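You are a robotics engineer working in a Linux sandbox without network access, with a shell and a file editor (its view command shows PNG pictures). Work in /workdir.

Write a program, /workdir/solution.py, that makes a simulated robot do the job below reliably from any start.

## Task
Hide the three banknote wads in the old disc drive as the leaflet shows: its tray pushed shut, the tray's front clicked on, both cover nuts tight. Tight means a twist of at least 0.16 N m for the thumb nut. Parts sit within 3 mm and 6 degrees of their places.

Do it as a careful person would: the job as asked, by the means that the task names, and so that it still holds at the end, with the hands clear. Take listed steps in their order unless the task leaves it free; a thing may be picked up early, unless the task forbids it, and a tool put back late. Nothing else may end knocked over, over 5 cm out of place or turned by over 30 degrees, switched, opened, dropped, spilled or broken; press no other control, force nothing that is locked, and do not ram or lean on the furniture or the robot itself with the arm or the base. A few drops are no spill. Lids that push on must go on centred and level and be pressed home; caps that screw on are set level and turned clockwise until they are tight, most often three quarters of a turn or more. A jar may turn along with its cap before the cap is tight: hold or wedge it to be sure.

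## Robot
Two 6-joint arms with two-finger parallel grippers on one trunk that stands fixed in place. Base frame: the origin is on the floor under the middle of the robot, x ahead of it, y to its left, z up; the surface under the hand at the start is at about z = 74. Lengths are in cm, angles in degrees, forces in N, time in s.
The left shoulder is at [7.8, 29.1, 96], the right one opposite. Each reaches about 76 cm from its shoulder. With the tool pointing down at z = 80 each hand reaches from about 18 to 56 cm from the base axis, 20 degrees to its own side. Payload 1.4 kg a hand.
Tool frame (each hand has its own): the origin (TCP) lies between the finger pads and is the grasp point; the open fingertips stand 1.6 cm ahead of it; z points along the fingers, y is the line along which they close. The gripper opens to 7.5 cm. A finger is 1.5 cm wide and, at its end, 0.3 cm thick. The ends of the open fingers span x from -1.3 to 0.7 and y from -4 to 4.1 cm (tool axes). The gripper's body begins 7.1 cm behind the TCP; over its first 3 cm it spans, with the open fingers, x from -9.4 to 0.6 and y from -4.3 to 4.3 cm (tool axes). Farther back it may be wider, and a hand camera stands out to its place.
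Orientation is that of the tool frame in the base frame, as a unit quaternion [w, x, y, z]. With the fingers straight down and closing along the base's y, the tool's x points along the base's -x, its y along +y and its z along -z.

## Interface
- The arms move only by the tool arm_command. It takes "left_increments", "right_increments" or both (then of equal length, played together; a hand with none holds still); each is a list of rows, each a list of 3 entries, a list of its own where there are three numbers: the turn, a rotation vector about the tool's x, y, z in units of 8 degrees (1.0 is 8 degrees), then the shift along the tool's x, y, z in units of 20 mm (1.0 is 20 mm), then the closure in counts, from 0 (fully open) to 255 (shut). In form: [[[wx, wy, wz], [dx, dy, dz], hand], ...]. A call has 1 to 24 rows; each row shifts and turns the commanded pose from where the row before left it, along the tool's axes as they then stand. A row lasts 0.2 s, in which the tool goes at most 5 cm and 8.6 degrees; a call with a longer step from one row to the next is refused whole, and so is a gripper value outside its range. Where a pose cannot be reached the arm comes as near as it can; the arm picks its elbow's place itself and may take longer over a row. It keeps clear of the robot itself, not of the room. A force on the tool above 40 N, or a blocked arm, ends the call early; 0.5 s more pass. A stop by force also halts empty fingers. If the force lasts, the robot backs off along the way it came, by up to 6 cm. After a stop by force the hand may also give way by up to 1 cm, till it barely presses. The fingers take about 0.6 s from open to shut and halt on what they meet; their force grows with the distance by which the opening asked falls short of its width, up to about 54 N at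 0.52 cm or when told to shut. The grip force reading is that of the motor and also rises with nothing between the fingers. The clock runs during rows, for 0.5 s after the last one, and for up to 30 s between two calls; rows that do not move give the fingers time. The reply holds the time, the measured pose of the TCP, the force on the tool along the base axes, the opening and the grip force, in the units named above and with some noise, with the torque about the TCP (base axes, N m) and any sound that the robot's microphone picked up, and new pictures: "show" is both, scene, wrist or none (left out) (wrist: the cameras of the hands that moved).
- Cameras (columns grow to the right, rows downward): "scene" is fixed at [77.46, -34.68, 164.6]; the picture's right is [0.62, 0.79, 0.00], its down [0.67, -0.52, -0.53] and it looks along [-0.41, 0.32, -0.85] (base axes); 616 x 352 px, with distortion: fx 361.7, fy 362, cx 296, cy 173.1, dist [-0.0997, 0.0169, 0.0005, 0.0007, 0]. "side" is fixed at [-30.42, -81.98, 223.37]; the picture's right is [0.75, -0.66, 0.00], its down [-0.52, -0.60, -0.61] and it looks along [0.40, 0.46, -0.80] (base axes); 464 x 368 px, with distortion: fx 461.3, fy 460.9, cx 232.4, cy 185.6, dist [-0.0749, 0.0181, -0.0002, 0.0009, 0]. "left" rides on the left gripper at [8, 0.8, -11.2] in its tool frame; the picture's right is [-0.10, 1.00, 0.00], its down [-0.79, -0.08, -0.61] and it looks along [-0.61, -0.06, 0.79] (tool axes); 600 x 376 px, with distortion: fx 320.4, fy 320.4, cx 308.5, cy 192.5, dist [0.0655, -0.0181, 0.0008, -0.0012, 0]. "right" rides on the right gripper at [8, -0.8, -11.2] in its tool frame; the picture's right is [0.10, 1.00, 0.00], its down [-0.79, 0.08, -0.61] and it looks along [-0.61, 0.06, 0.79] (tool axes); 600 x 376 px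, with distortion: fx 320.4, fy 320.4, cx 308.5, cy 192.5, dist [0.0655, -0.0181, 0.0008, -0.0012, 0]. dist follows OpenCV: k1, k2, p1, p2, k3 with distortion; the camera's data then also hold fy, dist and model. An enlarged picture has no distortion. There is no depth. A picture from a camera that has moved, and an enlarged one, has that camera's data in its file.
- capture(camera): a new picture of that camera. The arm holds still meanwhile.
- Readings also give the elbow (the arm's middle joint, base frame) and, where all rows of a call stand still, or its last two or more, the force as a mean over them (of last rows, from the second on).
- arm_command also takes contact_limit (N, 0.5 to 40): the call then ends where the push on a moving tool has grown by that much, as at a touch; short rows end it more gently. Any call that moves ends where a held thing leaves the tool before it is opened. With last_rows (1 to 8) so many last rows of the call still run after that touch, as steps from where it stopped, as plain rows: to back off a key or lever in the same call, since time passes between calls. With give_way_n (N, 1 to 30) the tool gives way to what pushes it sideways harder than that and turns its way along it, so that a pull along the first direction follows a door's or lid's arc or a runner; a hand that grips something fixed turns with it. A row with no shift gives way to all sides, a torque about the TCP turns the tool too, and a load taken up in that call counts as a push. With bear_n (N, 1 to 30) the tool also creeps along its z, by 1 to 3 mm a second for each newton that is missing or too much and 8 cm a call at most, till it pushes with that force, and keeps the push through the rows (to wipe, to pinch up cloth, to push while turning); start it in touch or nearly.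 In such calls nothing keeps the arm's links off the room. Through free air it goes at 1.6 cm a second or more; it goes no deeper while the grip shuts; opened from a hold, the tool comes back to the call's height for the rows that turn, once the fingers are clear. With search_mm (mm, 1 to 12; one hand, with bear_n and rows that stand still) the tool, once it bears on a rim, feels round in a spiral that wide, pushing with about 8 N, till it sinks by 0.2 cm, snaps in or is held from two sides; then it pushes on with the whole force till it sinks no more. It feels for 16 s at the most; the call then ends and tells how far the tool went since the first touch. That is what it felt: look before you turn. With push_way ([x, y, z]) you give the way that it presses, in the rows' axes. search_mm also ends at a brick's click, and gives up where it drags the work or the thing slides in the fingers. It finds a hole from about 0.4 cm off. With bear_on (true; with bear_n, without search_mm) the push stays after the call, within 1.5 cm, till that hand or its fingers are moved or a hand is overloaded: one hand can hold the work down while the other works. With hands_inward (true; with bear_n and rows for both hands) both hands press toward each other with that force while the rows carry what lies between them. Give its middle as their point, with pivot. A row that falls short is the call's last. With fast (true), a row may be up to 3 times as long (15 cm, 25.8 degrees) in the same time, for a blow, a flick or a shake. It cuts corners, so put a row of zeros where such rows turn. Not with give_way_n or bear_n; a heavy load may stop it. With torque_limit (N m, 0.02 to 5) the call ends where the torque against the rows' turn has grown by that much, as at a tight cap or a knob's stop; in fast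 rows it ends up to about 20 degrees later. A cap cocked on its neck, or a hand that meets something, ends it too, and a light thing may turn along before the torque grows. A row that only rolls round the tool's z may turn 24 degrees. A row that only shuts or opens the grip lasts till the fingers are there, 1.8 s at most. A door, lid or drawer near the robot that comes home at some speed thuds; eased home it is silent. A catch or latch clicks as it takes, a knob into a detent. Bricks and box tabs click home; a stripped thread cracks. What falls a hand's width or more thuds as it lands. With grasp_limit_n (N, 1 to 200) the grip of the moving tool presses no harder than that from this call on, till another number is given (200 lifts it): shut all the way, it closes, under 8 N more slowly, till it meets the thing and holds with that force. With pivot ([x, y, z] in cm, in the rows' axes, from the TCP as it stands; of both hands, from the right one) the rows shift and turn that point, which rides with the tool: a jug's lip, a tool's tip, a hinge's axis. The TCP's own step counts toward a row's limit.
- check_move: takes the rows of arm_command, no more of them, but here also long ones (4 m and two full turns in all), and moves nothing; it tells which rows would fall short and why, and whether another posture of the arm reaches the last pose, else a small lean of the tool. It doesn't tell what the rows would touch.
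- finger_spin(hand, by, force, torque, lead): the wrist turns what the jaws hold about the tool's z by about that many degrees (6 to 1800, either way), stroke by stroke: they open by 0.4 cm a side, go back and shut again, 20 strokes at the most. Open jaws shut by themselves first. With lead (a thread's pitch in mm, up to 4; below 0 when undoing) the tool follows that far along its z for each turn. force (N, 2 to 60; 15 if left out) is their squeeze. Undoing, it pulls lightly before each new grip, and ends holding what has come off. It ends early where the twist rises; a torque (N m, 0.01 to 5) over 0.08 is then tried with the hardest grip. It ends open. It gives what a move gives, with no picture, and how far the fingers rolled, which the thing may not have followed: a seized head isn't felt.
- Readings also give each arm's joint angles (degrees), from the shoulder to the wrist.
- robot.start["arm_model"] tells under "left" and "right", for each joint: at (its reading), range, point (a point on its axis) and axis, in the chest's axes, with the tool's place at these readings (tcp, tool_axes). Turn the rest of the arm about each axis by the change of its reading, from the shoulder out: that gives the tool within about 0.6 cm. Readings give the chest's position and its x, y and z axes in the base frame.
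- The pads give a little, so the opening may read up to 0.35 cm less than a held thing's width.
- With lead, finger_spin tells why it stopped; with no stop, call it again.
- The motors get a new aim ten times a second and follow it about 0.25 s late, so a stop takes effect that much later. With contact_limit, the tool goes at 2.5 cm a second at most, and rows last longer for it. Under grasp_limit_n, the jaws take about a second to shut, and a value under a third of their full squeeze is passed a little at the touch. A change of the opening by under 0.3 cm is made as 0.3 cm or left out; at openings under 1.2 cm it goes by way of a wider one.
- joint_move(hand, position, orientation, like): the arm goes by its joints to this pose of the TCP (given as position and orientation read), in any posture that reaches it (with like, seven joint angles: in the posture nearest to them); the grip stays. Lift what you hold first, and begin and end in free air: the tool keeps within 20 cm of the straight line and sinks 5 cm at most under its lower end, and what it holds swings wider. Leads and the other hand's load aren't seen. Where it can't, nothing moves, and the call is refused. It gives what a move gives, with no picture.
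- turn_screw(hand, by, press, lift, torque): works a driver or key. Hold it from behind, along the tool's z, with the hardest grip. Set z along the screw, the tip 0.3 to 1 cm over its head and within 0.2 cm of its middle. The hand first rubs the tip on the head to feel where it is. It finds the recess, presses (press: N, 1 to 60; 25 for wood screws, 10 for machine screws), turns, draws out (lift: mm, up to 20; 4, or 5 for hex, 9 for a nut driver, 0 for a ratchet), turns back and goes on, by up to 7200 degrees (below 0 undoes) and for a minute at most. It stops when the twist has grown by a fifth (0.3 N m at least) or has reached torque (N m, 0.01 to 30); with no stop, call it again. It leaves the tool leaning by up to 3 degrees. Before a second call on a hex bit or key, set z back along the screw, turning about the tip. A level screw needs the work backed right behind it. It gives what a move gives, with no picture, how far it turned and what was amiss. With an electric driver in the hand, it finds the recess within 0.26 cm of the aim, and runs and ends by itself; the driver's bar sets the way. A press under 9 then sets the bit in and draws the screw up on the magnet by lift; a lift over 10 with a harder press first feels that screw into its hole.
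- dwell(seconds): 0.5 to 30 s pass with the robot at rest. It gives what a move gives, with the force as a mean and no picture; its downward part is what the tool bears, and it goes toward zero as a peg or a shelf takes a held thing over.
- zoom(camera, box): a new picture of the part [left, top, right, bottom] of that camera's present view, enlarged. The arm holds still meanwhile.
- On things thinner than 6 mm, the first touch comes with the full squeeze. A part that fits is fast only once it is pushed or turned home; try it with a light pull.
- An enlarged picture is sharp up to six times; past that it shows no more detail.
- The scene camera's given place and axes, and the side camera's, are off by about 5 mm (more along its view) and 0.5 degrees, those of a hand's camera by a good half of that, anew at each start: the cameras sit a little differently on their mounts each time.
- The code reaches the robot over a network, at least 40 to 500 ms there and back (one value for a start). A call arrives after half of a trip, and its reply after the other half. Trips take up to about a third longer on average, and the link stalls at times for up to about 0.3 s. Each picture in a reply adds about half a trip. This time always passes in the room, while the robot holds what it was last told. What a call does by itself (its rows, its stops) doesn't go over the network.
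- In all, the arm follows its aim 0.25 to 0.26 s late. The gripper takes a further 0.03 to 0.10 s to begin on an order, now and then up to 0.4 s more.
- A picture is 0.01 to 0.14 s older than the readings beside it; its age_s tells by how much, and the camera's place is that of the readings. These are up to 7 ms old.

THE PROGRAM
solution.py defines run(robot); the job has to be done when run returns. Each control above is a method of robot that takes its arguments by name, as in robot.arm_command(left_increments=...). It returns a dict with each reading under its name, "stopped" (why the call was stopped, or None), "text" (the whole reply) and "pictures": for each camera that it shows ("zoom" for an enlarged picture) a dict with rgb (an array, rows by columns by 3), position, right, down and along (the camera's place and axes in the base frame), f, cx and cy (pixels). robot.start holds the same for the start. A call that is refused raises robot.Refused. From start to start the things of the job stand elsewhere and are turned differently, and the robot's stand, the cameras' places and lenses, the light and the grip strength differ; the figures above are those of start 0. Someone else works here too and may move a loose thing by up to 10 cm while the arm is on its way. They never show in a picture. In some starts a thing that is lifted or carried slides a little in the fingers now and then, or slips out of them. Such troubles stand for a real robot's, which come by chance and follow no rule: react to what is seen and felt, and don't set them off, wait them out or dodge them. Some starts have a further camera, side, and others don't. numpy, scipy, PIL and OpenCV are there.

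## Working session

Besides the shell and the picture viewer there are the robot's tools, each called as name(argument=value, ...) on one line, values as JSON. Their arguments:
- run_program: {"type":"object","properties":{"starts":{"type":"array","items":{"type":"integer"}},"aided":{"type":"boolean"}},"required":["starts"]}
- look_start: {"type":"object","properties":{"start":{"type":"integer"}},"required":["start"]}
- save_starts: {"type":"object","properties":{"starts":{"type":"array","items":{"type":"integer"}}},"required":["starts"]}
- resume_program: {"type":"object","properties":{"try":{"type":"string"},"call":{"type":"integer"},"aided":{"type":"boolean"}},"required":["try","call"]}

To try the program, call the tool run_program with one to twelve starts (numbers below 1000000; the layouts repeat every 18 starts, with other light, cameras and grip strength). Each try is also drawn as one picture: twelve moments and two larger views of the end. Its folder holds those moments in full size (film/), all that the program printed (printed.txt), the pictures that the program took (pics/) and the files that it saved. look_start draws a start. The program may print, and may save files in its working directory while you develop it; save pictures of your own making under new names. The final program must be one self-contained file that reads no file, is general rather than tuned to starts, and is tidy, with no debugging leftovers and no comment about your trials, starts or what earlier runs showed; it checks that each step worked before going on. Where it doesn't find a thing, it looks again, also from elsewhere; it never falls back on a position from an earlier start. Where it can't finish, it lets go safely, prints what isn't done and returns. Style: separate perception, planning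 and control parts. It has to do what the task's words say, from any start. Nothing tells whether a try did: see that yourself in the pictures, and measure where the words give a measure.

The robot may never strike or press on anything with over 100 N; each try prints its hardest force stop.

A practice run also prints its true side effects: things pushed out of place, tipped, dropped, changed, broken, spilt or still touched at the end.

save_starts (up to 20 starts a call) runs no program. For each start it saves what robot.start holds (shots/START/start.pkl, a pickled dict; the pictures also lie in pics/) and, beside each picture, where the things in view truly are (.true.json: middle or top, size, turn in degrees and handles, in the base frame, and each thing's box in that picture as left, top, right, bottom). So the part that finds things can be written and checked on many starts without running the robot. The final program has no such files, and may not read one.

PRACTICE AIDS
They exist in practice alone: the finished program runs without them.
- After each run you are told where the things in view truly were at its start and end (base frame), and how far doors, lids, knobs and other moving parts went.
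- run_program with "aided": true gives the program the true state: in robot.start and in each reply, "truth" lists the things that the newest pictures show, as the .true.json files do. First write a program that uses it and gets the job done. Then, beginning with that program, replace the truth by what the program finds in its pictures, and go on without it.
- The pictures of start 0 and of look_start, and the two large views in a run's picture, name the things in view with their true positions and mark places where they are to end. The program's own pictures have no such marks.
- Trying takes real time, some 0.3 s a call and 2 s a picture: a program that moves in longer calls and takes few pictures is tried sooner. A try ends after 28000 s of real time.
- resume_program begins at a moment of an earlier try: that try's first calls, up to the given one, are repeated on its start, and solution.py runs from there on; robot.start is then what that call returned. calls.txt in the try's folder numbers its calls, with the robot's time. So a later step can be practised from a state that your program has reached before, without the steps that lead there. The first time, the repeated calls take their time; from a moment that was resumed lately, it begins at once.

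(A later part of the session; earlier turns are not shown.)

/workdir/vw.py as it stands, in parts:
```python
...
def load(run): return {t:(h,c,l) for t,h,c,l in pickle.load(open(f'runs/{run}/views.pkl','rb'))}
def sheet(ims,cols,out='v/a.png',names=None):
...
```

```bash
cd /workdir && cat src/b_shape.py src/d_track.py
```

```text
# ======================================================================================================================
# Models
# ======================================================================================================================

BLACK, STEEL, BRIGHT = (36, 37, 38), (135, 138, 142), (200, 203, 206)
BLUE, WOOD, TABLE = (66, 94, 130), (180, 138, 88), (142, 144, 148)
BEIGE, WHITE, BRASS = (172, 168, 160), (215, 212, 200), (150, 112, 36)
GREEN, NOTE_GREEN, NOTE_YELLOW = (42, 112, 70), (130, 165, 110), (195, 200, 155)


class Shape:
    """Coloured boxes and upright cylinders, less upright bores."""

    def __init__(self, boxes=(), cylinders=(), bores=()):
        self.low = np.array([[min(r) for r in b[:3]] for b in boxes], float).reshape(-1, 3)
        self.high = np.array([[max(r) for r in b[:3]] for b in boxes], float).reshape(-1, 3)
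        self.cylinders = np.array([(x, y, r, *z) for x, y, r, z, _ in cylinders], float).reshape(-1, 5)
        self.bores = np.array([(x, y, r, *z) for x, y, r, z in bores], float).reshape(-1, 5)
        self.colours = np.array([part[-1] for part in (*boxes, *cylinders)], float)
        self._sample_edges()

    def _sample_edges(self):
        rows, axes = [], np.eye(3)
        for low, high in zip(self.low, self.high):
            size, middle = high - low, (high + low) / 2
            for along in range(3):
                if size[along] < 0.25:
                    continue
                a, b = (along + 1) % 3, (along + 2) % 3
                count = int(np.clip(np.sqrt(size[along]) * 5 - 1.4, 1, 60) + size[along] / 2)
                for sa, sb, t in itertools.product((-1, 1), (-1, 1), (np.arange(count) + 1) / (count + 1) - 0.5):
                    point = middle + size * (axes[along] * t + (axes[a] * sa + axes[b] * sb) / 2)
                    rows.append((point, axes[along] * size[along] / count, axes[a] * sa, axes[b] * sb))
        for rings, side in ((self.cylinders, 1), (self.bores, -1)):
            for x, y, r, z0, z1 in rings:
                count = int(np.sqrt(r) * 8) * 4
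                for angle in np.arange(count) * 2 * np.pi / count:
                    out = np.array([np.cos(angle), np.sin(angle), 0])
                    for z, cap in ((z0, -UP), (z1, UP)):
                        rows.append(((x, y, z) + out * r, np.cross(UP, out) * 2 * np.pi * r / count, out * side, cap))
        self.points, self.steps, self.face_a, self.face_b = (np.array(column, float) for column in zip(*rows))

    def outline(self, eye):
        """Points on the outline of each part as seen from eye, the step along it and the way out of the part."""
        sight = eye - self.points
        facing_a, facing_b = (sight * self.face_a).sum(1) > 0, (sight * self.face_b).sum(1) > 0
        keep = facing_a != facing_b
        points, steps, outs = [self.points[keep]], [self.steps[keep]], [(self.face_a + self.face_b)[keep]]
        for x, y, r, z0, z1 in self.cylinders:
            toward = eye[:2] - (x, y)
            if z1 - z0 > 0.35 and np.hypot(*toward) > 1.5 * r:
                count = int((z1 - z0) / 0.25)
                for side in (-1, 1):
                    angle = np.arctan2(toward[1], toward[0]) + side * np.arccos(r / np.hypot(*toward))
                    out = np.array([np.cos(angle), np.sin(angle), 0])
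                    points.append((x, y, 0) + out * r + np.outer(np.linspace(z0, z1, count + 2)[1:-1], UP))
                    steps.append(np.tile(UP * 0.25, (count, 1)))
                    outs.append(np.tile(out, (count, 1)))
        return np.vstack(points), np.vstack(steps), np.vstack(outs)

    @staticmethod
    def _through_rings(rings, eye, rays):
        offset = (eye[:2] - rings[:, :2]).astype(np.float32)
        a = (rays[:, :2] ** 2).sum(1)[:, None] + 1e-12
        b = rays[:, :2] @ offset.T
        square = b * b - a * ((offset ** 2).sum(1) - rings[:, 2] ** 2)
        root = np.sqrt(np.maximum(square, 0))
        z0, z1 = (rings[:, 3] - eye[2]) / rays[:, 2:], (rings[:, 4] - eye[2]) / rays[:, 2:]
        enter = np.maximum((-b - root) / a, np.minimum(z0, z1))
        return np.where(square > 0, enter, np.inf), np.minimum((-b + root) / a, np.maximum(z0, z1))

    def cast(self, eye, rays):
        """Distance to the first surface along each ray, and its colour."""
        rays = np.where(abs(rays) < 1e-7, 1e-7, rays).astype(np.float32)
        enter, leave = -np.inf, np.inf
        for axis in range(3):
            a = np.float32(self.low[:, axis] - eye[axis]) / rays[:, axis, None]
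            b = np.float32(self.high[:, axis] - eye[axis]) / rays[:, axis, None]
            enter, leave = np.maximum(enter, np.minimum(a, b)), np.minimum(leave, np.maximum(a, b))
        rings = self._through_rings(self.cylinders, eye, rays)
        enter, leave = np.hstack([enter, rings[0]]), np.hstack([leave, rings[1]])
        for start, end in zip(*(t.T[:, :, None] for t in self._through_rings(self.bores, eye, rays))):
            enter = np.where((enter > start - 1e-3) & (enter < end), end + 1e-3, enter)
        depth = np.where((enter < leave) & (enter > 0), enter, np.inf)
        return depth.min(1), self.colours[depth.argmin(1)]


# ======================================================================================================================
# Perception
# ======================================================================================================================

class Body:
    """A shape with a pose, in the world or (when held) in the hand. With a spread, a fit may move it."""

    def __init__(self, shape, place=None, spread=None, held=False):
        self.shape, self.spread, self.held = shape, spread, held
        self.pose = np.eye(4) if place is None else place
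        self.match, self.seen, self.doubt = 0.0, 0.0, spread


class View:
    """One picture with its lens, and the pose of what carries the camera."""

    def __init__(self, picture, carrier, mount=None):
        self.rgb = picture["rgb"].astype(np.float32)
        self.focal = np.array([picture["f"], picture.get("fy", picture["f"])])
        self.centre = np.array([picture["cx"], picture["cy"]])
        self.dist = picture.get("dist", np.zeros(5))
        self.carrier = carrier
        self.mount = np.eye(4) if mount is None else mount
        self.usable = np.ones(self.rgb.shape[:2], np.uint8)
        self.smooth = cv2.GaussianBlur(self.rgb, (0, 0), 0.7)
        self.doubt = None

    @property
    def camera(self):
        return self.carrier @ self.mount

    def pixels(self, local):
        depth = np.maximum(local[..., 2], 1e-3)
        x, y = np.clip(local[..., 0] / depth, -1.5, 1.5), np.clip(local[..., 1] / depth, -1.5, 1.5)
        k1, k2, p1, p2 = self.dist[:4]
        r2 = np.minimum(x * x + y * y, 2.0)
        radial = 1 + k1 * r2 + k2 * r2 * r2
        u = x * radial + 2 * p1 * x * y + p2 * (r2 + 2 * x * x)
        v = y * radial + p1 * (r2 + 2 * y * y) + 2 * p2 * x * y
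        return np.stack([u, v], -1) * self.focal + self.centre

    def project(self, points):
        return self.pixels(apply(inverse(self.camera), points))

    def to_camera(self, body):
        return inverse(self.mount if body.held else self.camera) @ body.pose

    def sample(self, image, pixels, mode=cv2.INTER_LINEAR):
        grid = pixels.astype(np.float32)
        return cv2.remap(image, grid[..., 0], grid[..., 1], mode, borderMode=cv2.BORDER_CONSTANT)

    def shows(self, pixels):
        column, row = np.round(pixels[..., 0]).astype(int), np.round(pixels[..., 1]).astype(int)
        height, width = self.usable.shape
        inside = (column > 1) & (column < width - 2) & (row > 1) & (row < height - 2)
        return inside & (self.usable[row * inside, column * inside] > 0)

    def hide(self, local, margin):
        """Marks the hull of these points (camera axes) as not usable."""
        hull = cv2.convexHull(np.round(self.pixels(local)).astype(np.int32))
        cv2.fillConvexPoly(self.usable, hull, 0)
        cv2.polylines(self.usable, [hull], True, 0, max(1, int(2 * margin * self.focal[0] / 320)))

    def cast(self, bodies, rays):
        depth, colour = np.full(len(rays), np.inf), np.tile(np.array(TABLE, float), (len(rays), 1))
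        for body in bodies:
            back = inverse(self.to_camera(body))
            distance, found = body.shape.cast(back[:3, 3], rays @ back[:3, :3].T)
            nearer = distance < depth
            depth[nearer], colour[nearer] = distance[nearer], found[nearer]
        return depth, colour


class Edges:
    """The outline points of a body that a view should show, with the colour step expected across each."""

    def __init__(self, view, body, scene):
        to_camera = view.to_camera(body)
        points, steps, outs = body.shape.outline(inverse(to_camera)[:3, 3])
        local = apply(to_camera, points)
        self.index = np.flatnonzero((local[:, 2] > 3) & view.shows(view.pixels(local)))
        local, steps, outs = local[self.index], steps[self.index], outs[self.index]
        distance, rays = np.linalg.norm(local, axis=1), unit(local)
        across = unit(np.cross(rays, steps @ to_camera[:3, :3].T))
        across *= np.sign((across * (outs @ to_camera[:3, :3].T)).sum(1, keepdims=True))
        offsets = np.array([-0.002 * 320, -1.3, 1.3]) / view.focal[0] * np.array([0.1, 1, 1])
        depth, colour = view.cast(scene, unit(np.vstack([rays + across * offset for offset in offsets])))
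        colour = colour.reshape(3, -1, 3)
        contrast = (colour[2] - colour[1]) / (colour[2] + colour[1] + 30)
        keep = (abs(depth[:len(rays)] - distance) < 0.12) & (np.linalg.norm(contrast, axis=1) > 0.13)
        keep &= abs(colour[0] - colour[1]).sum(1) < 1
        self.body, self.index = body, self.index[keep]
        self.points, self.steps, self.outs = points[self.index], steps[keep], outs[keep]
        grey = contrast.mean(1, keepdims=True)
        coloured = np.linalg.norm(contrast - grey, axis=1, keepdims=True) > 0.7 * abs(grey)
        self.contrast = unit(contrast - 0.85 * grey * coloured)[keep]

    def in_picture(self, view):
        """Pixels, outward normals and weights of the points."""
        to_camera = view.to_camera(self.body)
        pixels = view.pixels(apply(to_camera, self.points))
        along = (view.pixels(apply(to_camera, self.points + self.steps * 0.1)) - pixels) * 10
        normals = unit(along[:, ::-1] * (1, -1))
        out = view.pixels(apply(to_camera, self.points + self.outs * 0.01)) - pixels
        normals *= np.where((out * normals).sum(1, keepdims=True) < 0, -1, 1)
        return pixels, normals, np.minimum(1.0, np.linalg.norm(along, axis=1) / 6)

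    def search(self, view, reach):
        """Finds the edge across each point. Returns the found pixels, the normals and a weight for each."""
        pixels, normals, weights = self.in_picture(view)
        if not len(pixels):
            return pixels, normals, weights
        span = np.arange(-int(2 * reach) - 3, int(2 * reach) + 4)
        line = pixels[:, None] + normals[:, None] * span[:, None]
        sideways = normals[:, None, ::-1] * (1.2, -1.2)
        profile = sum(view.sample(view.smooth, line + sideways * k) for k in (-1, 0, 1)) / 3
        level = cv2.blur(profile, (9, 1), borderType=cv2.BORDER_REPLICATE)[:, 1:-1] + 15
        slope = (profile[:, 2:] - profile[:, :-2]) * view.shows(line)[:, 1:-1, None]
        sharp = (slope * self.contrast[:, None]).sum(2)
        strength = (slope / level * self.contrast[:, None]).sum(2)[:, 1:-1]
        left, middle, right = sharp[:, :-2], sharp[:, 1:-1], sharp[:, 2:]
        peak = (middle >= left) & (middle > right) & (strength > 0.05) & (middle > 4)
        score = peak * strength / (strength * peak + 0.25) * np.exp(-0.5 * (span[2:-2] / reach) ** 2)
        best = (np.arange(len(pixels)), score.argmax(1))
        offset = span[2:-2][best[1]] + (right - left)[best] / np.maximum(2 * (2 * middle - left - right)[best], 1e-6)
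        found = peak[best] * np.minimum(1.0, strength[best] / 0.2)
        return pixels + normals * (offset * peak[best])[:, None], normals, weights * found


def track(view, bodies, carrier_spread, reaches=(8, 5, 3, 2, 1.5), others=()):
    """Fits the carrier of the camera and all movable bodies to the edges in a view. others only hide things."""
    scene = [*bodies, *others]
    movable = [body for body in bodies if body.spread is not None]
    priors = [view.carrier] + [body.pose for body in movable]
    weights = [np.linalg.inv(s) for s in [carrier_spread] + [body.spread for body in movable]]
    size = 6 * len(priors)
    edges = None
    for number, reach in enumerate(reaches):
        if number % 2 == 0:
            edges = [Edges(view, body, scene) for body in bodies]
        found = [e.search(view, reach) for e in edges]
        for softness in (1.0, 0.6, 0.4):
            H, g = np.zeros((size, size)), np.zeros(size)
            for k, now in enumerate([view.carrier] + [body.pose for body in movable]):
                H[6 * k:6 * k + 6, 6 * k:6 * k + 6] = weights[k]
                g[6 * k:6 * k + 6] = weights[k] @ twist_between(now, priors[k])
            for e, (targets, normals, weight) in zip(edges, found):
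                to_camera = view.to_camera(e.body)
                local = apply(to_camera, e.points)
                miss = ((targets - view.pixels(local)) * normals).sum(1)
                pull = normals * view.focal / local[:, 2:]
                pull = np.c_[pull, -(pull * local[:, :2]).sum(1) / local[:, 2]]
                in_camera = np.c_[pull, np.radians(np.cross(local, pull))]
                J = np.zeros((len(miss), size))
                if not e.body.held:
                    J[:, :6] = -in_camera @ adjoint(inverse(view.mount))
                if e.body.spread is not None:
                    k = 6 * movable.index(e.body) + 6
                    J[:, k:k + 6] = in_camera @ adjoint(to_camera)
                weight = weight / (1 + (miss / (reach * softness)) ** 2) ** 2 / (1.0 + 0.4 * reach) ** 2
                H += J.T @ (J * weight[:, None])
                g += J.T @ (miss * weight)
            step = np.linalg.solve(H, g)
            view.carrier = moved(view.carrier, step[:6])
            for k, body in enumerate(movable, 1):
                body.pose = moved(body.pose, step[6 * k:6 * k + 6])
    doubt = np.linalg.inv(H)
    view.doubt = doubt[:6, :6]
    for k, body in enumerate(movable, 1):
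        body.doubt = doubt[6 * k:6 * k + 6, 6 * k:6 * k + 6]
    for e, (targets, normals, weight) in zip(edges, found):
        pixels, _, full = e.in_picture(view)
        close = np.exp(-0.5 * (((targets - pixels) * normals).sum(1) / (0.6 + view.focal[0] / 800)) ** 2)
        e.body.seen = full.sum()
        e.body.match = (weight * close).sum() / (full.sum() + 2)
    return edges


class EdgeMaps:
    """For each direction and colour step, how strong an edge lies near each place of a view, at a coarse scale."""

    def __init__(self, view, cell=3):
        self.view, self.cell, self.maps = view, cell, {}
        level = cv2.blur(view.smooth, (7, 7)) + 15
        self.slopes = [cv2.Sobel(view.smooth, cv2.CV_32F, *way) / 4 / level for way in ((1, 0), (0, 1))]

    def get(self, normal, contrast):
        key = (round(np.arctan2(normal[1], normal[0]) * 8 / np.pi) % 16, *np.round(contrast * 2.2))
        if key not in self.maps:
            colour = np.float32(unit(np.array(key[1:])))
            gx, gy = (slope @ colour for slope in self.slopes)
            c, s = np.float32([np.cos(key[0] * np.pi / 8), np.sin(key[0] * np.pi / 8)])
            strength = np.maximum(gx * c + gy * s - 1.5 * abs(gy * c - gx * s) - 0.03, 0)
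            strength = np.where(self.view.usable > 0, strength / (strength + 0.12), np.float32(0.08))
            strength = cv2.blur(cv2.dilate(strength, np.ones((self.cell + 1,) * 2)), (self.cell,) * 2)
            coarse = strength[self.cell // 2::self.cell, self.cell // 2::self.cell]
            self.maps[key] = np.pad(coarse, 40, constant_values=0.08)
        return self.maps[key]

    def best_shifts(self, view, edges, reach, count=2):
        """The picture shifts, within reach, at which the edges fit best, with their scores."""
        n = min(38, int(reach / self.cell) + 1)
        total, weights = np.zeros((2 * n + 1, 2 * n + 1), np.float32), 5.0
        for e in edges:
            pixels, normals, weight = e.in_picture(view)
            cells = np.round((pixels - self.cell // 2) / self.cell).astype(int) + 40
            for k in np.flatnonzero(view.shows(pixels)):
                column, row = cells[k]
                total += self.get(normals[k], e.contrast[k])[row - n:row + n + 1, column - n:column + n + 1] * weight[k]
                weights += weight[k]
        found = []
        for _ in range(count):
            row, column = np.unravel_index(total.argmax(), total.shape)
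            found.append((total[row, column] / weights, np.array([column - n, row - n]) * self.cell))
            total[max(0, row - 2):row + 3, max(0, column - 2):column + 3] = 0
        return found


def overall_match(bodies):
    return sum(body.match * body.seen for body in bodies) / (sum(body.seen for body in bodies) + 5)


def register(view, bodies, carrier_spread, others=(), reach=1.6, rolls=(-4.5, -1.5, 1.5, 4.5), tries=4):
    """Like track, for a camera whose pose is only roughly known: searches over turns and shifts first."""
    prior, places = view.carrier, [body.pose for body in bodies]
    maps = EdgeMaps(view)
    edges = [Edges(view, body, [*bodies, *others]) for body in bodies if not body.held]
    local = np.vstack([apply(view.to_camera(e.body), e.points) for e in edges])
    if len(local) < 10:
        return 0.0
    middle = np.median(local, axis=0)
    guesses = []
    for roll, nearer in itertools.product(rolls, (-0.5, 0.5)):
        about = apply(prior @ view.mount, middle)
        start = pose(about + nearer * UP, turn(z=roll)) @ pose(-about) @ prior
        view.carrier = start
        for score, shift in maps.best_shifts(view, edges, reach * view.focal[0] / middle[2]):
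            aside = -np.r_[shift / view.focal * middle[2], 0]
            guesses.append((score, shifted(start, view.camera[:3, :3] @ aside)))
    results = []
    for _, guess in sorted(guesses, key=lambda g: -g[0])[:tries]:
        view.carrier = guess
        for body, place in zip(bodies, places):
            body.pose = place
        track(view, bodies, carrier_spread, (7, 4, 2.5), others)
        results.append((overall_match(bodies), view.carrier))
    view.carrier = max(results, key=lambda r: r[0])[1]
    for body, place in zip(bodies, places):
        body.pose = place
    track(view, bodies, carrier_spread, (4, 3, 2, 1.5), others)
    return overall_match(bodies)
```

```bash
cd /workdir && cat pmodel.py && cat P.json && cat lib0.py && cat vw.py && cat solution.py
```

```text
exec(open('src/a_base.py').read());exec(open('src/b_shape.py').read());exec(open('src/d_track.py').read())
np.set_printoptions(suppress=True,precision=2,linewidth=200)
P0=dict(bx0=-18.5,bx1=11.5,by0=-43.,by1=37.,inset=.5,wall=4.2,wt=.15,fl=.2,py0=-4.6,py1=2.4,px=3.35,pw=2.7,bt=.2,bl=1.3,bh=.55,
 postx=4.6,posty0=-8.1,posty1=6.7,postr=.45,posth=1.6,pinr=.22,pinh=2.2,sx=5.3,sy=8.6,sr=.65,sh=4.2,studr=.28,railx=6.3,raily=3.5,railz0=2.2,railz1=2.6,raily0=-10,
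 tx=6.4,ty0=-22.4,ty1=-8.9,tz0=2.6,tz1=3.6,dy=-15.6,dr=5.6,dz=3.0,rr=6.1,tbh=3.25,tpx=3.35,tpw=2.7,tbl=1.2,lx=4.,ly=-23.6,lz0=2.3,lz1=2.6,lpx=3.,lpy=-23.,lpr=.22,lph=3.5,
 cz=.85,cz0=.7,khz=1.9,kr=1.4,chx=1.7,chy=5.,chs=.95,chz=1.1,cox=4.1,coy=4.1,cow=.3,col=1.3,coz=1.3,hx=4.8,hy=7.2,hr=.3,
 vz=1.2,vw=7.55,vl=10.15,vhx=5.3,vhy=8.5,vhr=.35,hdw=.8,hdl=4.,hdy=0.,hdz=2.7,vt=.15,
 fpl=.35,fny=4.1,fnz=-.2,fw=.6,fl2=7.2,fh=1.6,fhx=-.1,fhy=3.,fhr=.28,fsz0=.7,fsz1=.9,fsl=6.,nr=1.17,nh=1.5,nhr=.3,ww=2.55,wl=3.25,wh=1.1,sw=2.55,sl=3.25,sh2=.6)
def brackets(y,px,pw,t,l,z0,z1):
    o=[]
    for a in (-1,1):
        for b in (-1,1):
            o.append(((a*px,a*(px+t)),(y+b*(pw-l),y+b*(pw+t)),(z0,z1),BLACK))
            o.append(((a*(px-l),a*px),(y+b*pw,y+b*(pw+t)),(z0,z1),BLACK))
    return o
def build(P):
    class p:pass
    for k,v in P.items():setattr(p,k,v)
    S={}
    S['board']=Shape([((p.bx0,p.bx1),(p.by0,p.by1),(-.8,-.02),WOOD),((p.bx0+p.inset,p.bx1-p.inset),(p.by0+p.inset,p.by1-p.inset),(-.1,0),BLUE)])
    B=[((-7.3,7.3),(-10,10),(0,p.fl),STEEL),((-7.3,7.3),(10-p.wt,10),(0,p.wall-.02),STEEL),((-7.3,7.3),(10-p.wt,10),(p.wall-.02,p.wall),BRIGHT)]
    for a in (-1,1):
        B+=[((a*(7.3-p.wt),a*7.3),(-10,10),(0,p.wall-.02),STEEL),((a*(7.3-p.wt),a*7.3),(-10,10),(p.wall-.02,p.wall),BRIGHT),((a*p.railx,a*(7.3-p.wt)),(p.raily0,p.raily),(p.railz0,p.railz1),BLACK)]
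    for y in (p.py0,p.py1):B+=brackets(y,p.px,p.pw,p.bt,p.bl,p.fl,p.bh)
    C=[(a*p.postx,y,p.postr,(p.fl,p.posth),BLACK) for a in (-1,1) for y in (p.posty0,p.posty1)]
    C+=[(-p.postx,p.posty1,p.pinr,(p.posth,p.pinh),BLACK),(p.postx,p.posty0,p.pinr,(p.posth,p.pinh),BLACK)]
    for a in (-1,1):C+=[(a*p.sx,p.sy,p.sr,(p.fl,p.sh),BLACK),(a*p.sx,p.sy,p.studr,(p.sh,5.1),BRIGHT)]
    S['drive']=Shape(B,C)
    S['tray']=Shape([((-p.tx,p.tx),(p.ty0,p.ty1),(p.tz0,p.tz1),BLACK),((-p.lx,p.lx),(p.ly,p.ty0),(p.lz0,p.lz1),BLACK)],
        [(a*p.lpx,p.lpy,p.lpr,(p.lz1,p.lph),BLACK) for a in (-1,1)],[(0,p.dy,p.rr,(p.dz-.05,p.tz1))])
    S['disc']=Shape(brackets(p.dy,p.tpx,p.tpw,p.bt,p.tbl,p.dz,p.tbh),[(0,p.dy,p.dr,(p.dz-.03,p.dz),BEIGE)])
    B=[((-5.6,5.6),(-8,8),(p.cz0,p.cz),GREEN)]
    for a in (-1,1):
        B+=[((a*(p.chx-p.chs),a*(p.chx+p.chs)),(-a*(p.chy-p.chs),-a*(p.chy+p.chs)),(p.cz,p.chz),BLACK),((a*(p.cox-p.cow),a*(p.cox+p.cow)),(a*(p.coy-p.col),a*(p.coy+p.col)),(p.cz,p.coz),WHITE)]
    S['card']=Shape(B,[(0,0,p.kr,(p.cz,p.khz-.02),GREEN),(0,0,p.kr,(p.khz-.02,p.khz),BRIGHT)],[(a*p.hx,-a*p.hy,p.hr,(p.cz0,p.cz)) for a in (-1,1)])
    S['cover']=Shape([((-p.vw,p.vw),(-p.vl,p.vl),(p.vz-p.vt,p.vz),BEIGE),((-p.hdw,p.hdw),(p.hdy-p.hdl,p.hdy+p.hdl),(p.vz,p.hdz),BLACK)]+[((a*p.vw,a*(p.vw-p.vt)),(-p.vl,p.vl),(0,p.vz-p.vt),BEIGE) for a in (-1,1)]+[((-p.vw,p.vw),(p.vl-p.vt,p.vl),(0,p.vz-p.vt),BEIGE)],[],[(a*p.vhx,p.vhy,p.vhr,(p.vz-p.vt,p.vz)) for a in (-1,1)])
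    S['front']=Shape([((p.fpl,p.fw),(-p.fl2,p.fl2),(-p.fh/2,p.fh/2),BLACK),((-p.fw,p.fpl),(-p.fny,p.fny),(p.fnz,p.fh/2),BLACK)]+[((-p.fw,p.fpl),(a*p.fny,a*p.fl2),(-p.fh/2,p.fh/2),BLACK) for a in (-1,1)]+[((p.fw,p.fw+.01),(-p.fsl,p.fsl),(p.fsz0-.8,p.fsz1-.8),BRIGHT)],[],[(p.fhx,a*p.fhy,p.fhr,(-p.fh/2,p.fh/2)) for a in (-1,1)])
    S['nut']=Shape([],[(0,0,p.nr,(0,p.nh-.02),(70,62,30)),(0,0,p.nr,(p.nh-.02,p.nh),BRASS),(0,0,p.nhr,(p.nh,p.nh+.003),BLACK)])
    S['wad']=Shape([((-p.wl,p.wl),(-p.ww,p.ww),(0,p.wh),NOTE_GREEN)])
    S['slim']=Shape([((-p.sl,p.sl),(-p.sw,p.sw),(0,p.sh2),NOTE_YELLOW)])
    return S
def quat(q): return Rotation.from_quat([q[1],q[2],q[3],q[0]]).as_matrix()
def campose(c): return pose(c['position'],Rotation.from_matrix(np.c_[c['right'],c['down'],c['along']]).as_matrix())
def overlay(view,edges,reach=1.5,s=1):
    im=cv2.resize((255*(view.rgb/255)**.6).astype(np.uint8),None,fx=s,fy=s,interpolation=cv2.INTER_CUBIC)
    for e in edges:
        px,n,w=e.in_picture(view);t,_,f=e.search(view,reach)
        for a,b,c,ww in zip(px,t,f,w):
            ok=c>.3*ww and np.linalg.norm(a-b)<1.2
            cv2.circle(im,tuple(np.round(((a+.5)*s-.5)*8).astype(int)),8,(0,255,0) if ok else (255,0,0),-1,cv2.LINE_AA,3)
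    return im
{"bx0": -18.4653720924447, "bx1": 11.446771219111831, "by0": -42.99202589162502, "by1": 36.97800808819943, "inset": 0.5573138745734595, "wall": 4.132867000596506, "wt": 0.2716334611384089, "fl": 0.2635671683213742, "py0": -4.410821603298332, "py1": 2.6027593913116474, "px": 3.360624994145167, "pw": 2.6599535375906096, "bt": 0.2536119207935327, "bl": 1.200907691855268, "bh": 0.8097687929446288, "postx": 4.807678650894332, "posty0": -7.811884350021993, "posty1": 6.603940413151971, "postr": 0.4852788049680812, "posth": 1.509881905743039, "pinr": 0.19768835717588243, "pinh": 1.985783739934977, "sx": 5.211893880925993, "sy": 8.70501732495527, "sr": 0.682348140913854, "sh": 4.192144710404975, "studr": 0.2899920549869389, "railx": 6.2300983030701556, "raily": 4.19513982262246, "railz0": 2.4729353892550843, "railz1": 2.7160133888953664, "raily0": -9.902866178120927, "tx": 6.394277508806915, "ty0": -22.496130101282965, "ty1": -8.731098520821355, "tz0": 2.8172251108266875, "tz1": 3.643176666050612, "dy": -15.617243745408073, "dr": 5.598459390320136, "dz": 3.052988684546931, "rr": 6.126817304549032, "tbh": 3.346383795964427, "tpx": 3.331056804299588, "tpw": 2.6242496374037168, "tbl": 0.9674362029223265, "lx": 3.994096204140677, "ly": -23.40549917271601, "lz0": 2.8418373060237596, "lz1": 3.0444309636697144, "lpx": 3.0172133785268613, "lpy": -23.065167495545705, "lpr": 0.2086864016604347, "lph": 3.854028177216269, "cz": 0.8269026225977849, "cz0": 0.6537142717870287, "khz": 1.7825320199698784, "kr": 1.4035964793450075, "chx": 1.8048384559518276, "chy": 4.811457396202587, "chs": 0.9990848021545123, "chz": 0.9895323427441404, "cox": 3.8600780963096213, "coy": 4.314904082806684, "cow": 0.3297344191686111, "col": 1.275295767356437, "coz": 1.2173395862146337, "hx": 4.811083406142056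, "hy": 7.216041959811858, "hr": 0.302110066761467, "vz": 1.3962434624549187, "vw": 7.555961238448562, "vl": 10.12401232251475, "vhx": 5.217528642388807, "vhy": 8.586289682726369, "vhr": 0.40955429222716216, "hdw": 0.91358411142804, "hdl": 4.165541148756165, "hdy": 0.12789375179332665, "hdz": 2.5821214780713966, "vt": 0.2101176144783363, "fpl": 0.4485494022470678, "fny": 4.1174782729792705, "fnz": -0.404619920484806, "fw": 0.599219572056937, "fl2": 7.146235988179202, "fh": 1.5068694629001589, "fhx": -0.04795648129527366, "fhy": 2.9306356157524247, "fhr": 0.32393385804773006, "fsz0": 0.686778600069861, "fsz1": 0.9047735362104232, "fsl": 6.004697509700689, "nr": 1.1472770295401382, "nh": 1.3681460247058943, "nhr": 0.33872532879036, "ww": 2.523295471576481, "wl": 3.215495632471054, "wh": 1.0305310036787074, "sw": 2.512601193053282, "sl": 3.1707711208348845, "sh2": 0.5784766480813578}import numpy as np
from scipy.spatial.transform import Rotation as Rot
np.set_printoptions(suppress=True,precision=2,linewidth=200)
def q2R(q): return Rot.from_quat([q[1],q[2],q[3],q[0]]).as_matrix()
def rv(v): return Rot.from_rotvec(np.radians(v)).as_matrix()
def logR(R): return np.degrees(Rot.from_matrix(R).as_rotvec())
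DOWN=np.diag([-1.,1,-1])
class Kin:
    def __init__(s,start,h):
        m=start['arm_model'][h];k=[0,1,3,4,5,6];c=np.array(start['chest position'])
        s.at=np.array(m['at'])[k];s.rng=np.array(m['range'])[k];s.pt=np.array(m['point'])[k]+c
        s.ax=np.array(m['axis'])[k];s.ax/=np.linalg.norm(s.ax,axis=1)[:,None]
        s.tcp=np.array(m['tcp'])+c;s.R0=Rot.from_matrix(np.array(m['tool_axes']).T).as_matrix()
    def fk(s,q):
        R=np.eye(3);t=np.zeros(3);A=[];P=[]
        Rs=Rot.from_rotvec(s.ax*np.radians(q-s.at)[:,None]).as_matrix()
        for i in range(6):
            A.append(R@s.ax[i]);P.append(R@s.pt[i]+t)
            t=R@(s.pt[i]-Rs[i]@s.pt[i])+t;R=R@Rs[i]
        return R@s.tcp+t,R@s.R0,np.array(A),np.array(P)
    def ik(s,p,R,q=None):
        q=s.at.copy() if q is None else q.copy()
        for it in range(60):
            p0,R0,A,P=s.fk(q)
            e=np.r_[p-p0,np.radians(logR(R@R0.T))*20]
            if np.linalg.norm(e)<0.01:break
            J=np.vstack([np.cross(A,p0-P).T,A.T*20])
            d=np.degrees(np.linalg.solve(J.T@J+np.eye(6)*1.0,J.T@e))
            q=q+d*min(1,20/abs(d).max());q[2]=max(q[2],15)
        return q,np.linalg.norm(e)
    def margin(s,q): return np.minimum(q-s.rng[:,0],s.rng[:,1]-q)
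def rows_between(p0,R0,p1,R1,grip,step=2.5,ang=6):
    dv=Rot.from_matrix(R0.T@R1).as_rotvec()
    n=int(max(1,np.ceil(np.linalg.norm(p1-p0)/step),np.ceil(np.degrees(np.linalg.norm(dv))/ang)))
    rows=[];R=R0
    for i in range(n):
        d=R.T@(p1-p0)/n
        rows.append([list(np.degrees(dv)/n/8),list(d/2),grip])
        R=R@Rot.from_rotvec(dv/n).as_matrix()
    return rows
class Arm:
    def __init__(s,robot,h):
        s.r=robot;s.h=h;s.last=robot.start;s.g=0;s.k=Kin(robot.start,h)
    @property
    def p(s): return np.array(s.last[s.h+'_position'])
    @property
    def R(s): return q2R(s.last[s.h+'_orientation'])
    @property
    def q(s): return np.array(s.last[s.h+'_joint angles'])[[0,1,3,4,5,6]]
    def rows(s,rows,**kw):
        for i in range(0,len(rows),24):
            s.last=s.r.arm_command(**{s.h+'_increments':rows[i:i+24]},**kw)
        return s.last
    def go(s,p,R=None,g=None,quiet=False,**kw):
        p=np.array(p,float);R=s.R if R is None else R
        if g is not None:s.g=g
        s.rows(rows_between(s.p,s.R,p,R,s.g),**kw)
        if not quiet: print(s.h,'cmd',p,'err',(s.p-p),logR(s.R@R.T),s.last['stopped'],s.last[s.h+'_contact_force'],s.q,[l for l in s.last['text'].split('\n') if 'reach' in l])
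        return s.last
import pickle,cv2,numpy as np
def load(run): return {t:(h,c,l) for t,h,c,l in pickle.load(open(f'runs/{run}/views.pkl','rb'))}
def sheet(ims,cols,out='v/a.png',names=None):
    w=max(i.shape[1] for i in ims);h=max(i.shape[0] for i in ims)
    rows=(len(ims)+cols-1)//cols
    M=np.zeros((rows*h,cols*w,3),np.uint8)
    for k,i in enumerate(ims):
        y,x=k//cols*h,k%cols*w
        M[y:y+i.shape[0],x:x+i.shape[1]]=i
        if names: cv2.putText(M,str(names[k]),(x+3,y+14),0,0.45,(255,255,0),1)
    cv2.imwrite(out,M[...,::-1])
def bright(im,g=0.6): return (255*(im/255.)**g).astype(np.uint8)
def proj(c,P):
    d=np.asarray(P,float)-c['position'];z=d@c['along'];x=d@c['right']/z;y=d@c['down']/z
    k=c.get('dist')
    if k is not None:
        r2=x*x+y*y;f=1+k[0]*r2+k[1]*r2*r2
        x,y=x*f+2*k[2]*x*y+k[3]*(r2+2*x*x),y*f+k[2]*(r2+2*y*y)+2*k[3]*x*y
    return np.stack([x*c['f']+c['cx'],y*c.get('fy',c['f'])+c['cy']],-1)
def ortho(c,O,z,xr,yr,s=30,grid=True):
    xs=np.arange(xr[0],xr[1],1/s);ys=np.arange(yr[0],yr[1],1/s)
    X,Y=np.meshgrid(xs,ys,indexing='ij')
    uv=proj(c,np.stack([X,Y,X*0+z],-1)+O).astype(np.float32)
    im=cv2.remap(bright(c['rgb']),uv[...,0],uv[...,1],cv2.INTER_CUBIC)
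    if grid:
        for x in range(int(xr[0]),int(xr[1])+1):
            for y in range(int(yr[0]),int(yr[1])+1):
                cv2.circle(im,(int((y-yr[0])*s),int((x-xr[0])*s)),1,(255,0,0) if (x%5 or y%5) else (255,255,0),-1)
        for x in range(int(xr[0]),int(xr[1])+1,2): cv2.putText(im,str(x),(0,int((x-xr[0])*s)+4),0,.4,(255,255,0))
        for y in range(int(yr[0]),int(yr[1])+1,2): cv2.putText(im,str(y),(int((y-yr[0])*s)-4,10),0,.4,(255,255,0))
    return im
import numpy as np
from scipy.spatial.transform import Rotation as Rot
np.set_printoptions(suppress=True,precision=2,linewidth=200)
def q2R(q): return Rot.from_quat([q[1],q[2],q[3],q[0]]).as_matrix()
def rv(v): return Rot.from_rotvec(np.radians(v)).as_matrix()
def logR(R): return np.degrees(Rot.from_matrix(R).as_rotvec())
DOWN=np.diag([-1.,1,-1])
class Kin:
    def __init__(s,start,h):
        m=start['arm_model'][h];k=[0,1,3,4,5,6];c=np.array(start['chest position'])
        s.at=np.array(m['at'])[k];s.rng=np.array(m['range'])[k];s.pt=np.array(m['point'])[k]+c
        s.ax=np.array(m['axis'])[k];s.ax/=np.linalg.norm(s.ax,axis=1)[:,None]
        s.tcp=np.array(m['tcp'])+c;s.R0=Rot.from_matrix(np.array(m['tool_axes']).T).as_matrix()
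    def fk(s,q):
        R=np.eye(3);t=np.zeros(3);A=[];P=[]
        Rs=Rot.from_rotvec(s.ax*np.radians(q-s.at)[:,None]).as_matrix()
        for i in range(6):
            A.append(R@s.ax[i]);P.append(R@s.pt[i]+t)
            t=R@(s.pt[i]-Rs[i]@s.pt[i])+t;R=R@Rs[i]
        return R@s.tcp+t,R@s.R0,np.array(A),np.array(P)
    def ik(s,p,R,q=None):
        q=s.at.copy() if q is None else q.copy()
        for it in range(60):
            p0,R0,A,P=s.fk(q)
            e=np.r_[p-p0,np.radians(logR(R@R0.T))*20]
            if np.linalg.norm(e)<0.01:break
            J=np.vstack([np.cross(A,p0-P).T,A.T*20])
            d=np.degrees(np.linalg.solve(J.T@J+np.eye(6)*1.0,J.T@e))
            q=q+d*min(1,20/abs(d).max());q[2]=max(q[2],15)
        return q,np.linalg.norm(e)
    def margin(s,q): return np.minimum(q-s.rng[:,0],s.rng[:,1]-q)
def rows_between(p0,R0,p1,R1,grip,step=2.5,ang=6):
    dv=Rot.from_matrix(R0.T@R1).as_rotvec()
    n=int(max(1,np.ceil(np.linalg.norm(p1-p0)/step),np.ceil(np.degrees(np.linalg.norm(dv))/ang)))
    rows=[];R=R0
    for i in range(n):
        d=R.T@(p1-p0)/n
        rows.append([list(np.degrees(dv)/n/8),list(d/2),grip])
        R=R@Rot.from_rotvec(dv/n).as_matrix()
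    return rows
class Arm:
    def __init__(s,robot,h):
        s.r=robot;s.h=h;s.last=robot.start;s.g=0;s.k=Kin(robot.start,h)
    @property
    def p(s): return np.array(s.last[s.h+'_position'])
    @property
    def R(s): return q2R(s.last[s.h+'_orientation'])
    @property
    def q(s): return np.array(s.last[s.h+'_joint angles'])[[0,1,3,4,5,6]]
    def rows(s,rows,**kw):
        for i in range(0,len(rows),24):
            s.last=s.r.arm_command(**{s.h+'_increments':rows[i:i+24]},**kw)
        return s.last
    def go(s,p,R=None,g=None,quiet=False,**kw):
        p=np.array(p,float);R=s.R if R is None else R
        if g is not None:s.g=g
        s.rows(rows_between(s.p,s.R,p,R,s.g),**kw)
        if not quiet: print(s.h,'cmd',p,'err',(s.p-p),logR(s.R@R.T),s.last['stopped'],s.last[s.h+'_contact_force'],s.q,[l for l in s.last['text'].split('\n') if 'reach' in l])
        return s.last
import pickle
CAM={'left':np.array([8,.8,-11.2]),'right':np.array([8,-.8,-11.2])}
def run(robot):
    L=Arm(robot,'left');R=Arm(robot,'right')
    out=[]
    def view(A,tag,tgt,yaw,pitch,dist,zoom=2):
        Rt=rv([0,0,yaw])@rv([0,-pitch,0])@DOWN
        ray=Rt@np.array([-np.sin(np.radians(22)),0,np.cos(np.radians(22))])
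        tgt=np.array(tgt,float)
        p=tgt-ray*dist-Rt@CAM[A.h]
        A.go(np.r_[A.p[:2],max(A.p[2],85)],quiet=True);A.go(np.r_[p[:2],max(p[2],85)],Rt,quiet=True)
        A.go(p,Rt,quiet=True);A.go(p,Rt,quiet=True)
        print(tag,A.p-p,A.last['stopped'])
        r=robot.capture(camera=A.h);c=r['pictures'][A.h]
        out.append((tag,A.h,c,A.last))
        w,h=600/zoom,376/zoom;y0=max(0,100-h/2)
        z=robot.zoom(camera=A.h,box=[310-w/2,y0,310+w/2,y0+h])
        out.append((tag+'z',A.h,z['pictures']['zoom'],A.last))
    L.go([25,35,96],DOWN)
    F=[27.5,-3.4,75.5];D=np.array([43.3,-2,74.8])
    view(R,'a',F,85,30,20,2.2)
    view(R,'a2',F,130,30,20,2.2)
    view(R,'ledge',D+[-3,-23,3],0,0,16,5)
    view(R,'ledge2',D+[-3,-23,3],0,42,19,5)
    R.go([30,-35,94],DOWN)
    view(L,'b',F,-95,30,20,2.2)
    view(L,'b2',F,-140,30,20,2.2)
    view(L,'cov',D+[-5.5,35,1],-60,45,22,3)
    view(L,'cov2',D+[-5.5,15,1],40,45,22,3)
    view(L,'pin',D+[-4.8,6.6,3],-100,20,18,4)
    pickle.dump(out,open('views.pkl','wb'))
```

View /workdir/start0/pics/000_scene.png

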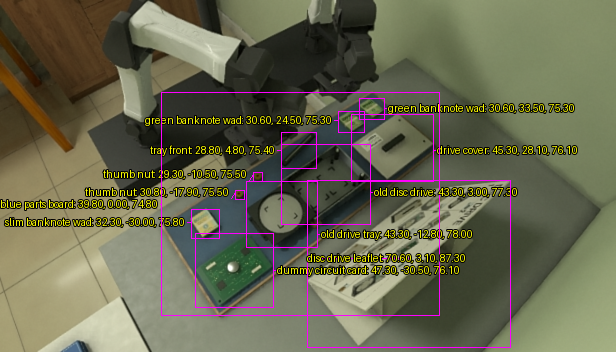

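```bash
cd /workdir && ls runs runs/* | head -120; ls shots/0 shots/0/pics; cat shots/0/pics/*scene.true.json | head -150; cat calib3.py calib4.py
```

```text
runs:
002_start1
003_start0
004_start0
005_start0
006_start0
007_start1
007_start12
008_start2
009_start7

runs/002_start1:
pics

runs/003_start0:
calls.txt
film
film.png
pics
printed.txt
solution.py

runs/004_start0:
calls.txt
film
film.png
pics
printed.txt
solution.py

runs/005_start0:
calls.txt
film
film.png
pics
printed.txt
solution.py
views.pkl

runs/006_start0:
calls.txt
film
film.png
pics
printed.txt
solution.py

runs/007_start1:
calls.txt
film
film.png
pics
printed.txt
solution.py
views.pkl

runs/007_start12:
calls.txt
film
film.png
pics
printed.txt
solution.py
views.pkl

runs/008_start2:
calls.txt
film
film.png
pics
printed.txt
solution.py
views.pkl

runs/009_start7:
calls.txt
film
film.png
pics
printed.txt
solution.py
views.pkl
shots/0:
pics
start.pkl

shots/0/pics:
000_left.json
000_left.png
000_left.true.json
000_right.json
000_right.png
000_right.true.json
000_scene.json
000_scene.png
000_scene.true.json
000_side.json
000_side.png
000_side.true.json
{"time_s": 0.0, "things": [{"name": "green banknote wad", "centre": [30.6, 33.5, 75.3], "size": [5.1, 6.5, 1.1], "yaw": -90.0, "tilt": 0, "foot_top_z": [74.8, 75.9], "box": [359, 98, 384, 119]}, {"name": "green banknote wad", "centre": [30.6, 24.5, 75.3], "size": [5.1, 6.5, 1.1], "yaw": -90.0, "tilt": 0, "foot_top_z": [74.8, 75.9], "box": [338, 111, 364, 132]}, {"name": "dummy circuit card", "centre": [47.3, -30.5, 76.1], "size": [16.0, 11.2, 1.2], "yaw": -90.0, "tilt": 0, "foot_top_z": [75.5, 76.7], "box": [195, 233, 273, 307]}, {"name": "slim banknote wad", "centre": [32.3, -30.0, 75.8], "size": [5.1, 6.5, 0.6], "yaw": -90.0, "tilt": 0, "foot_top_z": [75.5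, 76.1], "box": [191, 209, 219, 238]}, {"name": "drive cover", "centre": [45.3, 28.1, 76.1], "size": [20.3, 15.1, 2.7], "yaw": -90.0, "tilt": 0, "foot_top_z": [74.8, 77.5], "box": [351, 114, 433, 181]}, {"name": "tray front", "centre": [28.8, 4.8, 75.4], "size": [1.2, 14.4, 1.6], "yaw": 13.0, "tilt": 90, "foot_top_z": [74.8, 76.0], "box": [281, 132, 316, 168]}, {"name": "thumb nut", "centre": [29.3, -10.5, 75.5], "size": [2.4, 2.3, 1.5], "yaw": -90.0, "tilt": 0, "foot_top_z": [74.8, 76.3], "box": [253, 172, 262, 181]}, {"name": "thumb nut", "centre": [30.8, -17.9, 75.5], "size": [2.4, 2.3, 1.5], "yaw": 38.0, "tilt": 0, "foot_top_z": [74.8, 76.3], "box": [235, 190, 244, 199]}, {"name": "old drive tray", "centre": [43.3, -12.8, 78.0], "handles": [[43.3, -20.4, 77.8]], "moves": "slides", "axis": [0.0, -1.0, 0.0], "now": 12.5, "shut_open": [0.0, 12.5], "box": [246, 181, 317, 247]}, {"name": "blue parts board", "centre": [39.8, 0.0, 74.8], "size": [80.0, 30.0, 1.6], "yaw": -90.0, "tilt": 0, "foot_top_z": [74.0, 75.6], "box": [161, 92, 439, 315]}, {"name": "old disc drive", "centre": [43.3, 3.0, 77.3], "size": [20.0, 14.6, 5.1], "yaw": -90.0, "tilt": 0, "foot_top_z": [74.8, 79.9], "box": [281, 144, 370, 224]}, {"name": "disc drive leaflet", "centre": [70.6, 3.1, 87.3], "size": [42.0, 19.3, 26.5], "yaw": -91.0, "tilt": 0, "foot_top_z": [74.0, 100.5], "box": [307, 180, 510, 347]}]}from pmodel import *
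from vw import *
from scipy.optimize import least_squares
V=load('008_start2')
def mount_of(c,l,h): return inverse(pose(l[h+'_position'],quat(l[h+'_orientation'])))@campose(c)
data=[]
for t in ('left0','left60','left120','left180','left0z','left120z','left255z'):
    h,c,l=V[t];g=cv2.GaussianBlur(c['rgb'].astype(np.float32).mean(2),(0,0),.7)
    bg=np.percentile(g,80);fg=np.percentile(g,5);thr=(bg+fg)/2-4
    big=cv2.resize(g,None,fx=4,fy=4,interpolation=cv2.INTER_CUBIC)
    cs=cv2.findContours((big<thr).astype(np.uint8),cv2.RETR_EXTERNAL,cv2.CHAIN_APPROX_NONE)[0]
    p=np.vstack([k[:,0] for k in cs if len(k)>800])[::6];p=(p+.5)/4-.5
    s=c['f']/320.4;v=(p[:,1]-c['cy'])/s+192.5
    p=p[(v>125)&(v<262)&(p[:,1]<372)&(p[:,0]>2)&(p[:,0]<596)]
    data.append((t,c,p,l['left_opening']))
M0=mount_of(V['left0'][1],V['left0'][2],'left');print(M0.round(4));print(mount_of(V['right0'][1],V['right0'][2],'right').round(4))
def poly(x):
    return np.array([[x[0],x[1],-5.2],[x[2],x[3],x[4]],[x[5],x[6],1.6],[x[5],0,1.6],[x[7],0,1.6],[x[8],x[19],x[9]],[x[10],x[20],x[11]],[x[12],x[21],-2.5]])
x0=np.array([.6,2,.6,.6,-1,.5,.2,-.6,-1.3,.8,-3,-1,-4.5,0,0,0,0,0,0.,0,0,0,0,0,0,0,0,0,0])
def res(x,show=False):
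    out=[];ims=[]
    for k,(t,c,p,w) in enumerate(data):
        w=w+x[22+k]*(w<7)
        v=View(c,moved(np.eye(4),x[13:19]),M0);d=np.full(len(p),99.);im=bright(c['rgb'])
        for s in (-1,1):
            Q=poly(x)*[1,s,1]+[0,s*w/2,0];Q=np.vstack([np.linspace(Q[i],Q[i+1],4)[:-1] for i in range(len(Q)-1)]+[Q[-1:]]);q=v.project(Q)
            for a,b in zip(q[:-1],q[1:]):
                u=np.clip((p-a)@(b-a)/((b-a)@(b-a)+1e-9),0,1);d=np.minimum(d,np.linalg.norm(p-a-u[:,None]*(b-a),axis=1))
            cv2.polylines(im,[np.round(q*8).astype(np.int32)],False,(255,0,0),1,cv2.LINE_AA,3)
        out.append(d);ims.append(im)
    if show:sheet(ims[:1]+ims[2:3]+ims[3:],3);print([np.median(o).round(2) for o in out])
    return np.r_[np.concatenate(out),x[13:16]/.5,x[16:19]/.2,x[19:22]/.05,x[22:]/.1,(x[:13]-x0[:13])/1.,np.full(30,x[13]/.02),np.full(300,x[17]/.05)]
r=least_squares(res,x0,loss='soft_l1');r=least_squares(res,r.x,loss='cauchy')
print(poly(r.x),r.x[13:]);res(r.x,True)
from calib1 import *
import lib0
from scipy.optimize import least_squares
cams=pickle.load(open('cams.pkl','rb'))
def gtorque(k,q):
    p,R,A,Pt=k.fk(q);G=np.array([0,0,-1.])
    masses=[(1,(Pt[1]+Pt[2])/2,1.2),(2,(Pt[2]+Pt[3])/2,1.0),(3,Pt[3],.4),(5,p+R@[-4.4,0,-13],1.0)]
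    return np.array([sum(m*A[j]@np.cross(c-Pt[j],G) for i,c,m in masses if i>=j) for j in range(6)])*.0981
for s in (1,12):
  V=load(f'007_start{s}');O,B=scene(None,s);st=pickle.load(open(f'shots/{s}/start.pkl','rb'))
  for h in ('right','left'):
    k=lib0.Kin(st,h);D=[]
    for tag,(hh,c,l) in V.items():
        if hh!=h or tag.endswith('z') or (s,tag) not in cams or tag.startswith('front130') or (s==12 and (tag=='wads-60' or tag[0]=='L')):continue
        Tr=pose(l[h+'_position'],quat(l[h+'_orientation']));M=inverse(Tr)@campose(c)
        Tt=pose(O)@cams[s,tag]@pose((0,0,-14))@inverse(M);q=np.array(l[h+'_joint angles'])[[0,1,3,4,5,6]]
        p,R,A,Pt=k.fk(q);J=np.vstack([Tr[:3,:3].T@np.radians(np.cross(A,p-Pt)).T,Tr[:3,:3].T@A.T])
        D.append((tag,twist_between(Tr,Tt),J,gtorque(k,q),q,Tr))
    W=np.array([1/.08]*3+[1/.2]*3)
    for name,f,sd in (('offs',lambda d:np.c_[d[2],np.eye(6)],[2]*6+[.3]*6),('offs+g',lambda d:np.c_[d[2],np.eye(6),d[2]*d[3]],[2]*6+[.3]*6+[.3,.3,.3,1,1,1]),
         ('offs+g+sign',lambda d:np.c_[d[2],np.eye(6),d[2]*d[3],d[2]*np.tanh(d[3]/.05)],[2]*6+[.3]*6+[.3,.3,.3,1,1,1]+[.5]*6),
         ('+gain',lambda d:np.c_[d[2],np.eye(6),d[2]*d[3],d[2]*np.tanh(d[3]/.05),d[2]*(d[4]-[0,45,80,50,90,0])/57],[2]*6+[.3]*6+[.3,.3,.3,1,1,1]+[.5]*6+[1]*6)):
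        A=np.vstack([f(d)*W[:,None] for d in D]+[np.diag(1/np.array(sd))]);b=np.r_[np.concatenate([d[1]*W for d in D]),np.zeros(len(sd))]
        x=np.linalg.lstsq(A,b,rcond=None)[0];r=np.array([d[1]-f(d)@x for d in D])
        print(s,h,name,'rms',r.std(0),'\n    x',x)
    if s==12 and h=='right':
        for d in D:print(d[0],d[4].round(),d[3],np.linalg.solve(d[2],d[1]-x[6:12]))
```

```bash
cd /workdir && python3 -c "
from vw import *
V=load('007_start1')
print(list(V))
V2=load('009_start7');print(list(V2))
ks=[k for k in V if not k.endswith('z')][:9]
sheet([V[k][1]['rgb'] for k in ks],3,'v/a.png',ks)
"; cat runs/009_start7/printed.txt | tail -30; cat runs/009_start7/calls.txt | head
```

```text
['drive', 'drivez', 'driveb', 'drivebz', 'drive45', 'drive45z', 'drive90', 'drive90z', 'drive90t', 'drive90tz', 'drive130', 'drive130z', 'tray', 'trayz', 'tray90', 'tray90z', 'tray90t', 'tray90tz', 'tray0t', 'tray0tz', 'card', 'cardz', 'card60', 'card60z', 'card-60', 'card-60z', 'cardlow', 'cardlowz', 'slim', 'slimz', 'slim70', 'slim70z', 'nuts', 'nutsz', 'nuts70', 'nuts70z', 'front', 'frontz', 'front60', 'front60z', 'front130', 'front130z', 'cover', 'coverz', 'cover-60', 'cover-60z', 'cover80', 'cover80z', 'wads', 'wadsz', 'wads-60', 'wads-60z', 'Ldrive-80t', 'Ldrive-80tz', 'Ldrive-30t', 'Ldrive-30tz', 'Lfront-120', 'Lfront-120z', 'scenez', 'sidez']
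['a', 'az', 'a2', 'a2z', 'ledge', 'ledgez', 'ledge2', 'ledge2z', 'b', 'bz', 'b2', 'b2z', 'cov', 'covz', 'cov2', 'cov2z', 'pin', 'pinz']
left cmd [25. 35. 96.] err [ 0.11 -0.01  0.02] [0.   0.46 0.11] None [2.0, 0.2, 1.5] [-11.9  -6.3 115.1  71.6  90.1 -11.8] []
a [-0.11  0.02 -0.11] None
a2 [ 0.11  0.07 -0.02] None
ledge [-0.02 -0.02 -0.03] None
ledge2 [-0.05 -0.05 -0.15] None
right cmd [ 30. -35.  94.] err [-0.14  0.26 -0.35] [ 0.46 -0.11 -0.23] None [-1.5, 0.6, -0.8] [ -9.8   4.  110.4  65.6  89.4  -9.7] []
b [-0.09  0.   -0.08] None
b2 [-0.15  0.1  -0.23] None
cov [ 0.08 -0.01 -0.09] None
cov2 [ 0.04  0.15 -0.04] None
pin [-0.03  0.04 -0.04] None
1 2.6 s arm_command
2 3.5 s arm_command
3 7.2 s arm_command
4 8.3 s arm_command
5 9.2 s arm_command
6 9.4 s capture
7 9.7 s zoom
8 11.0 s arm_command
9 13.3 s arm_command
10 14.4 s arm_command
```

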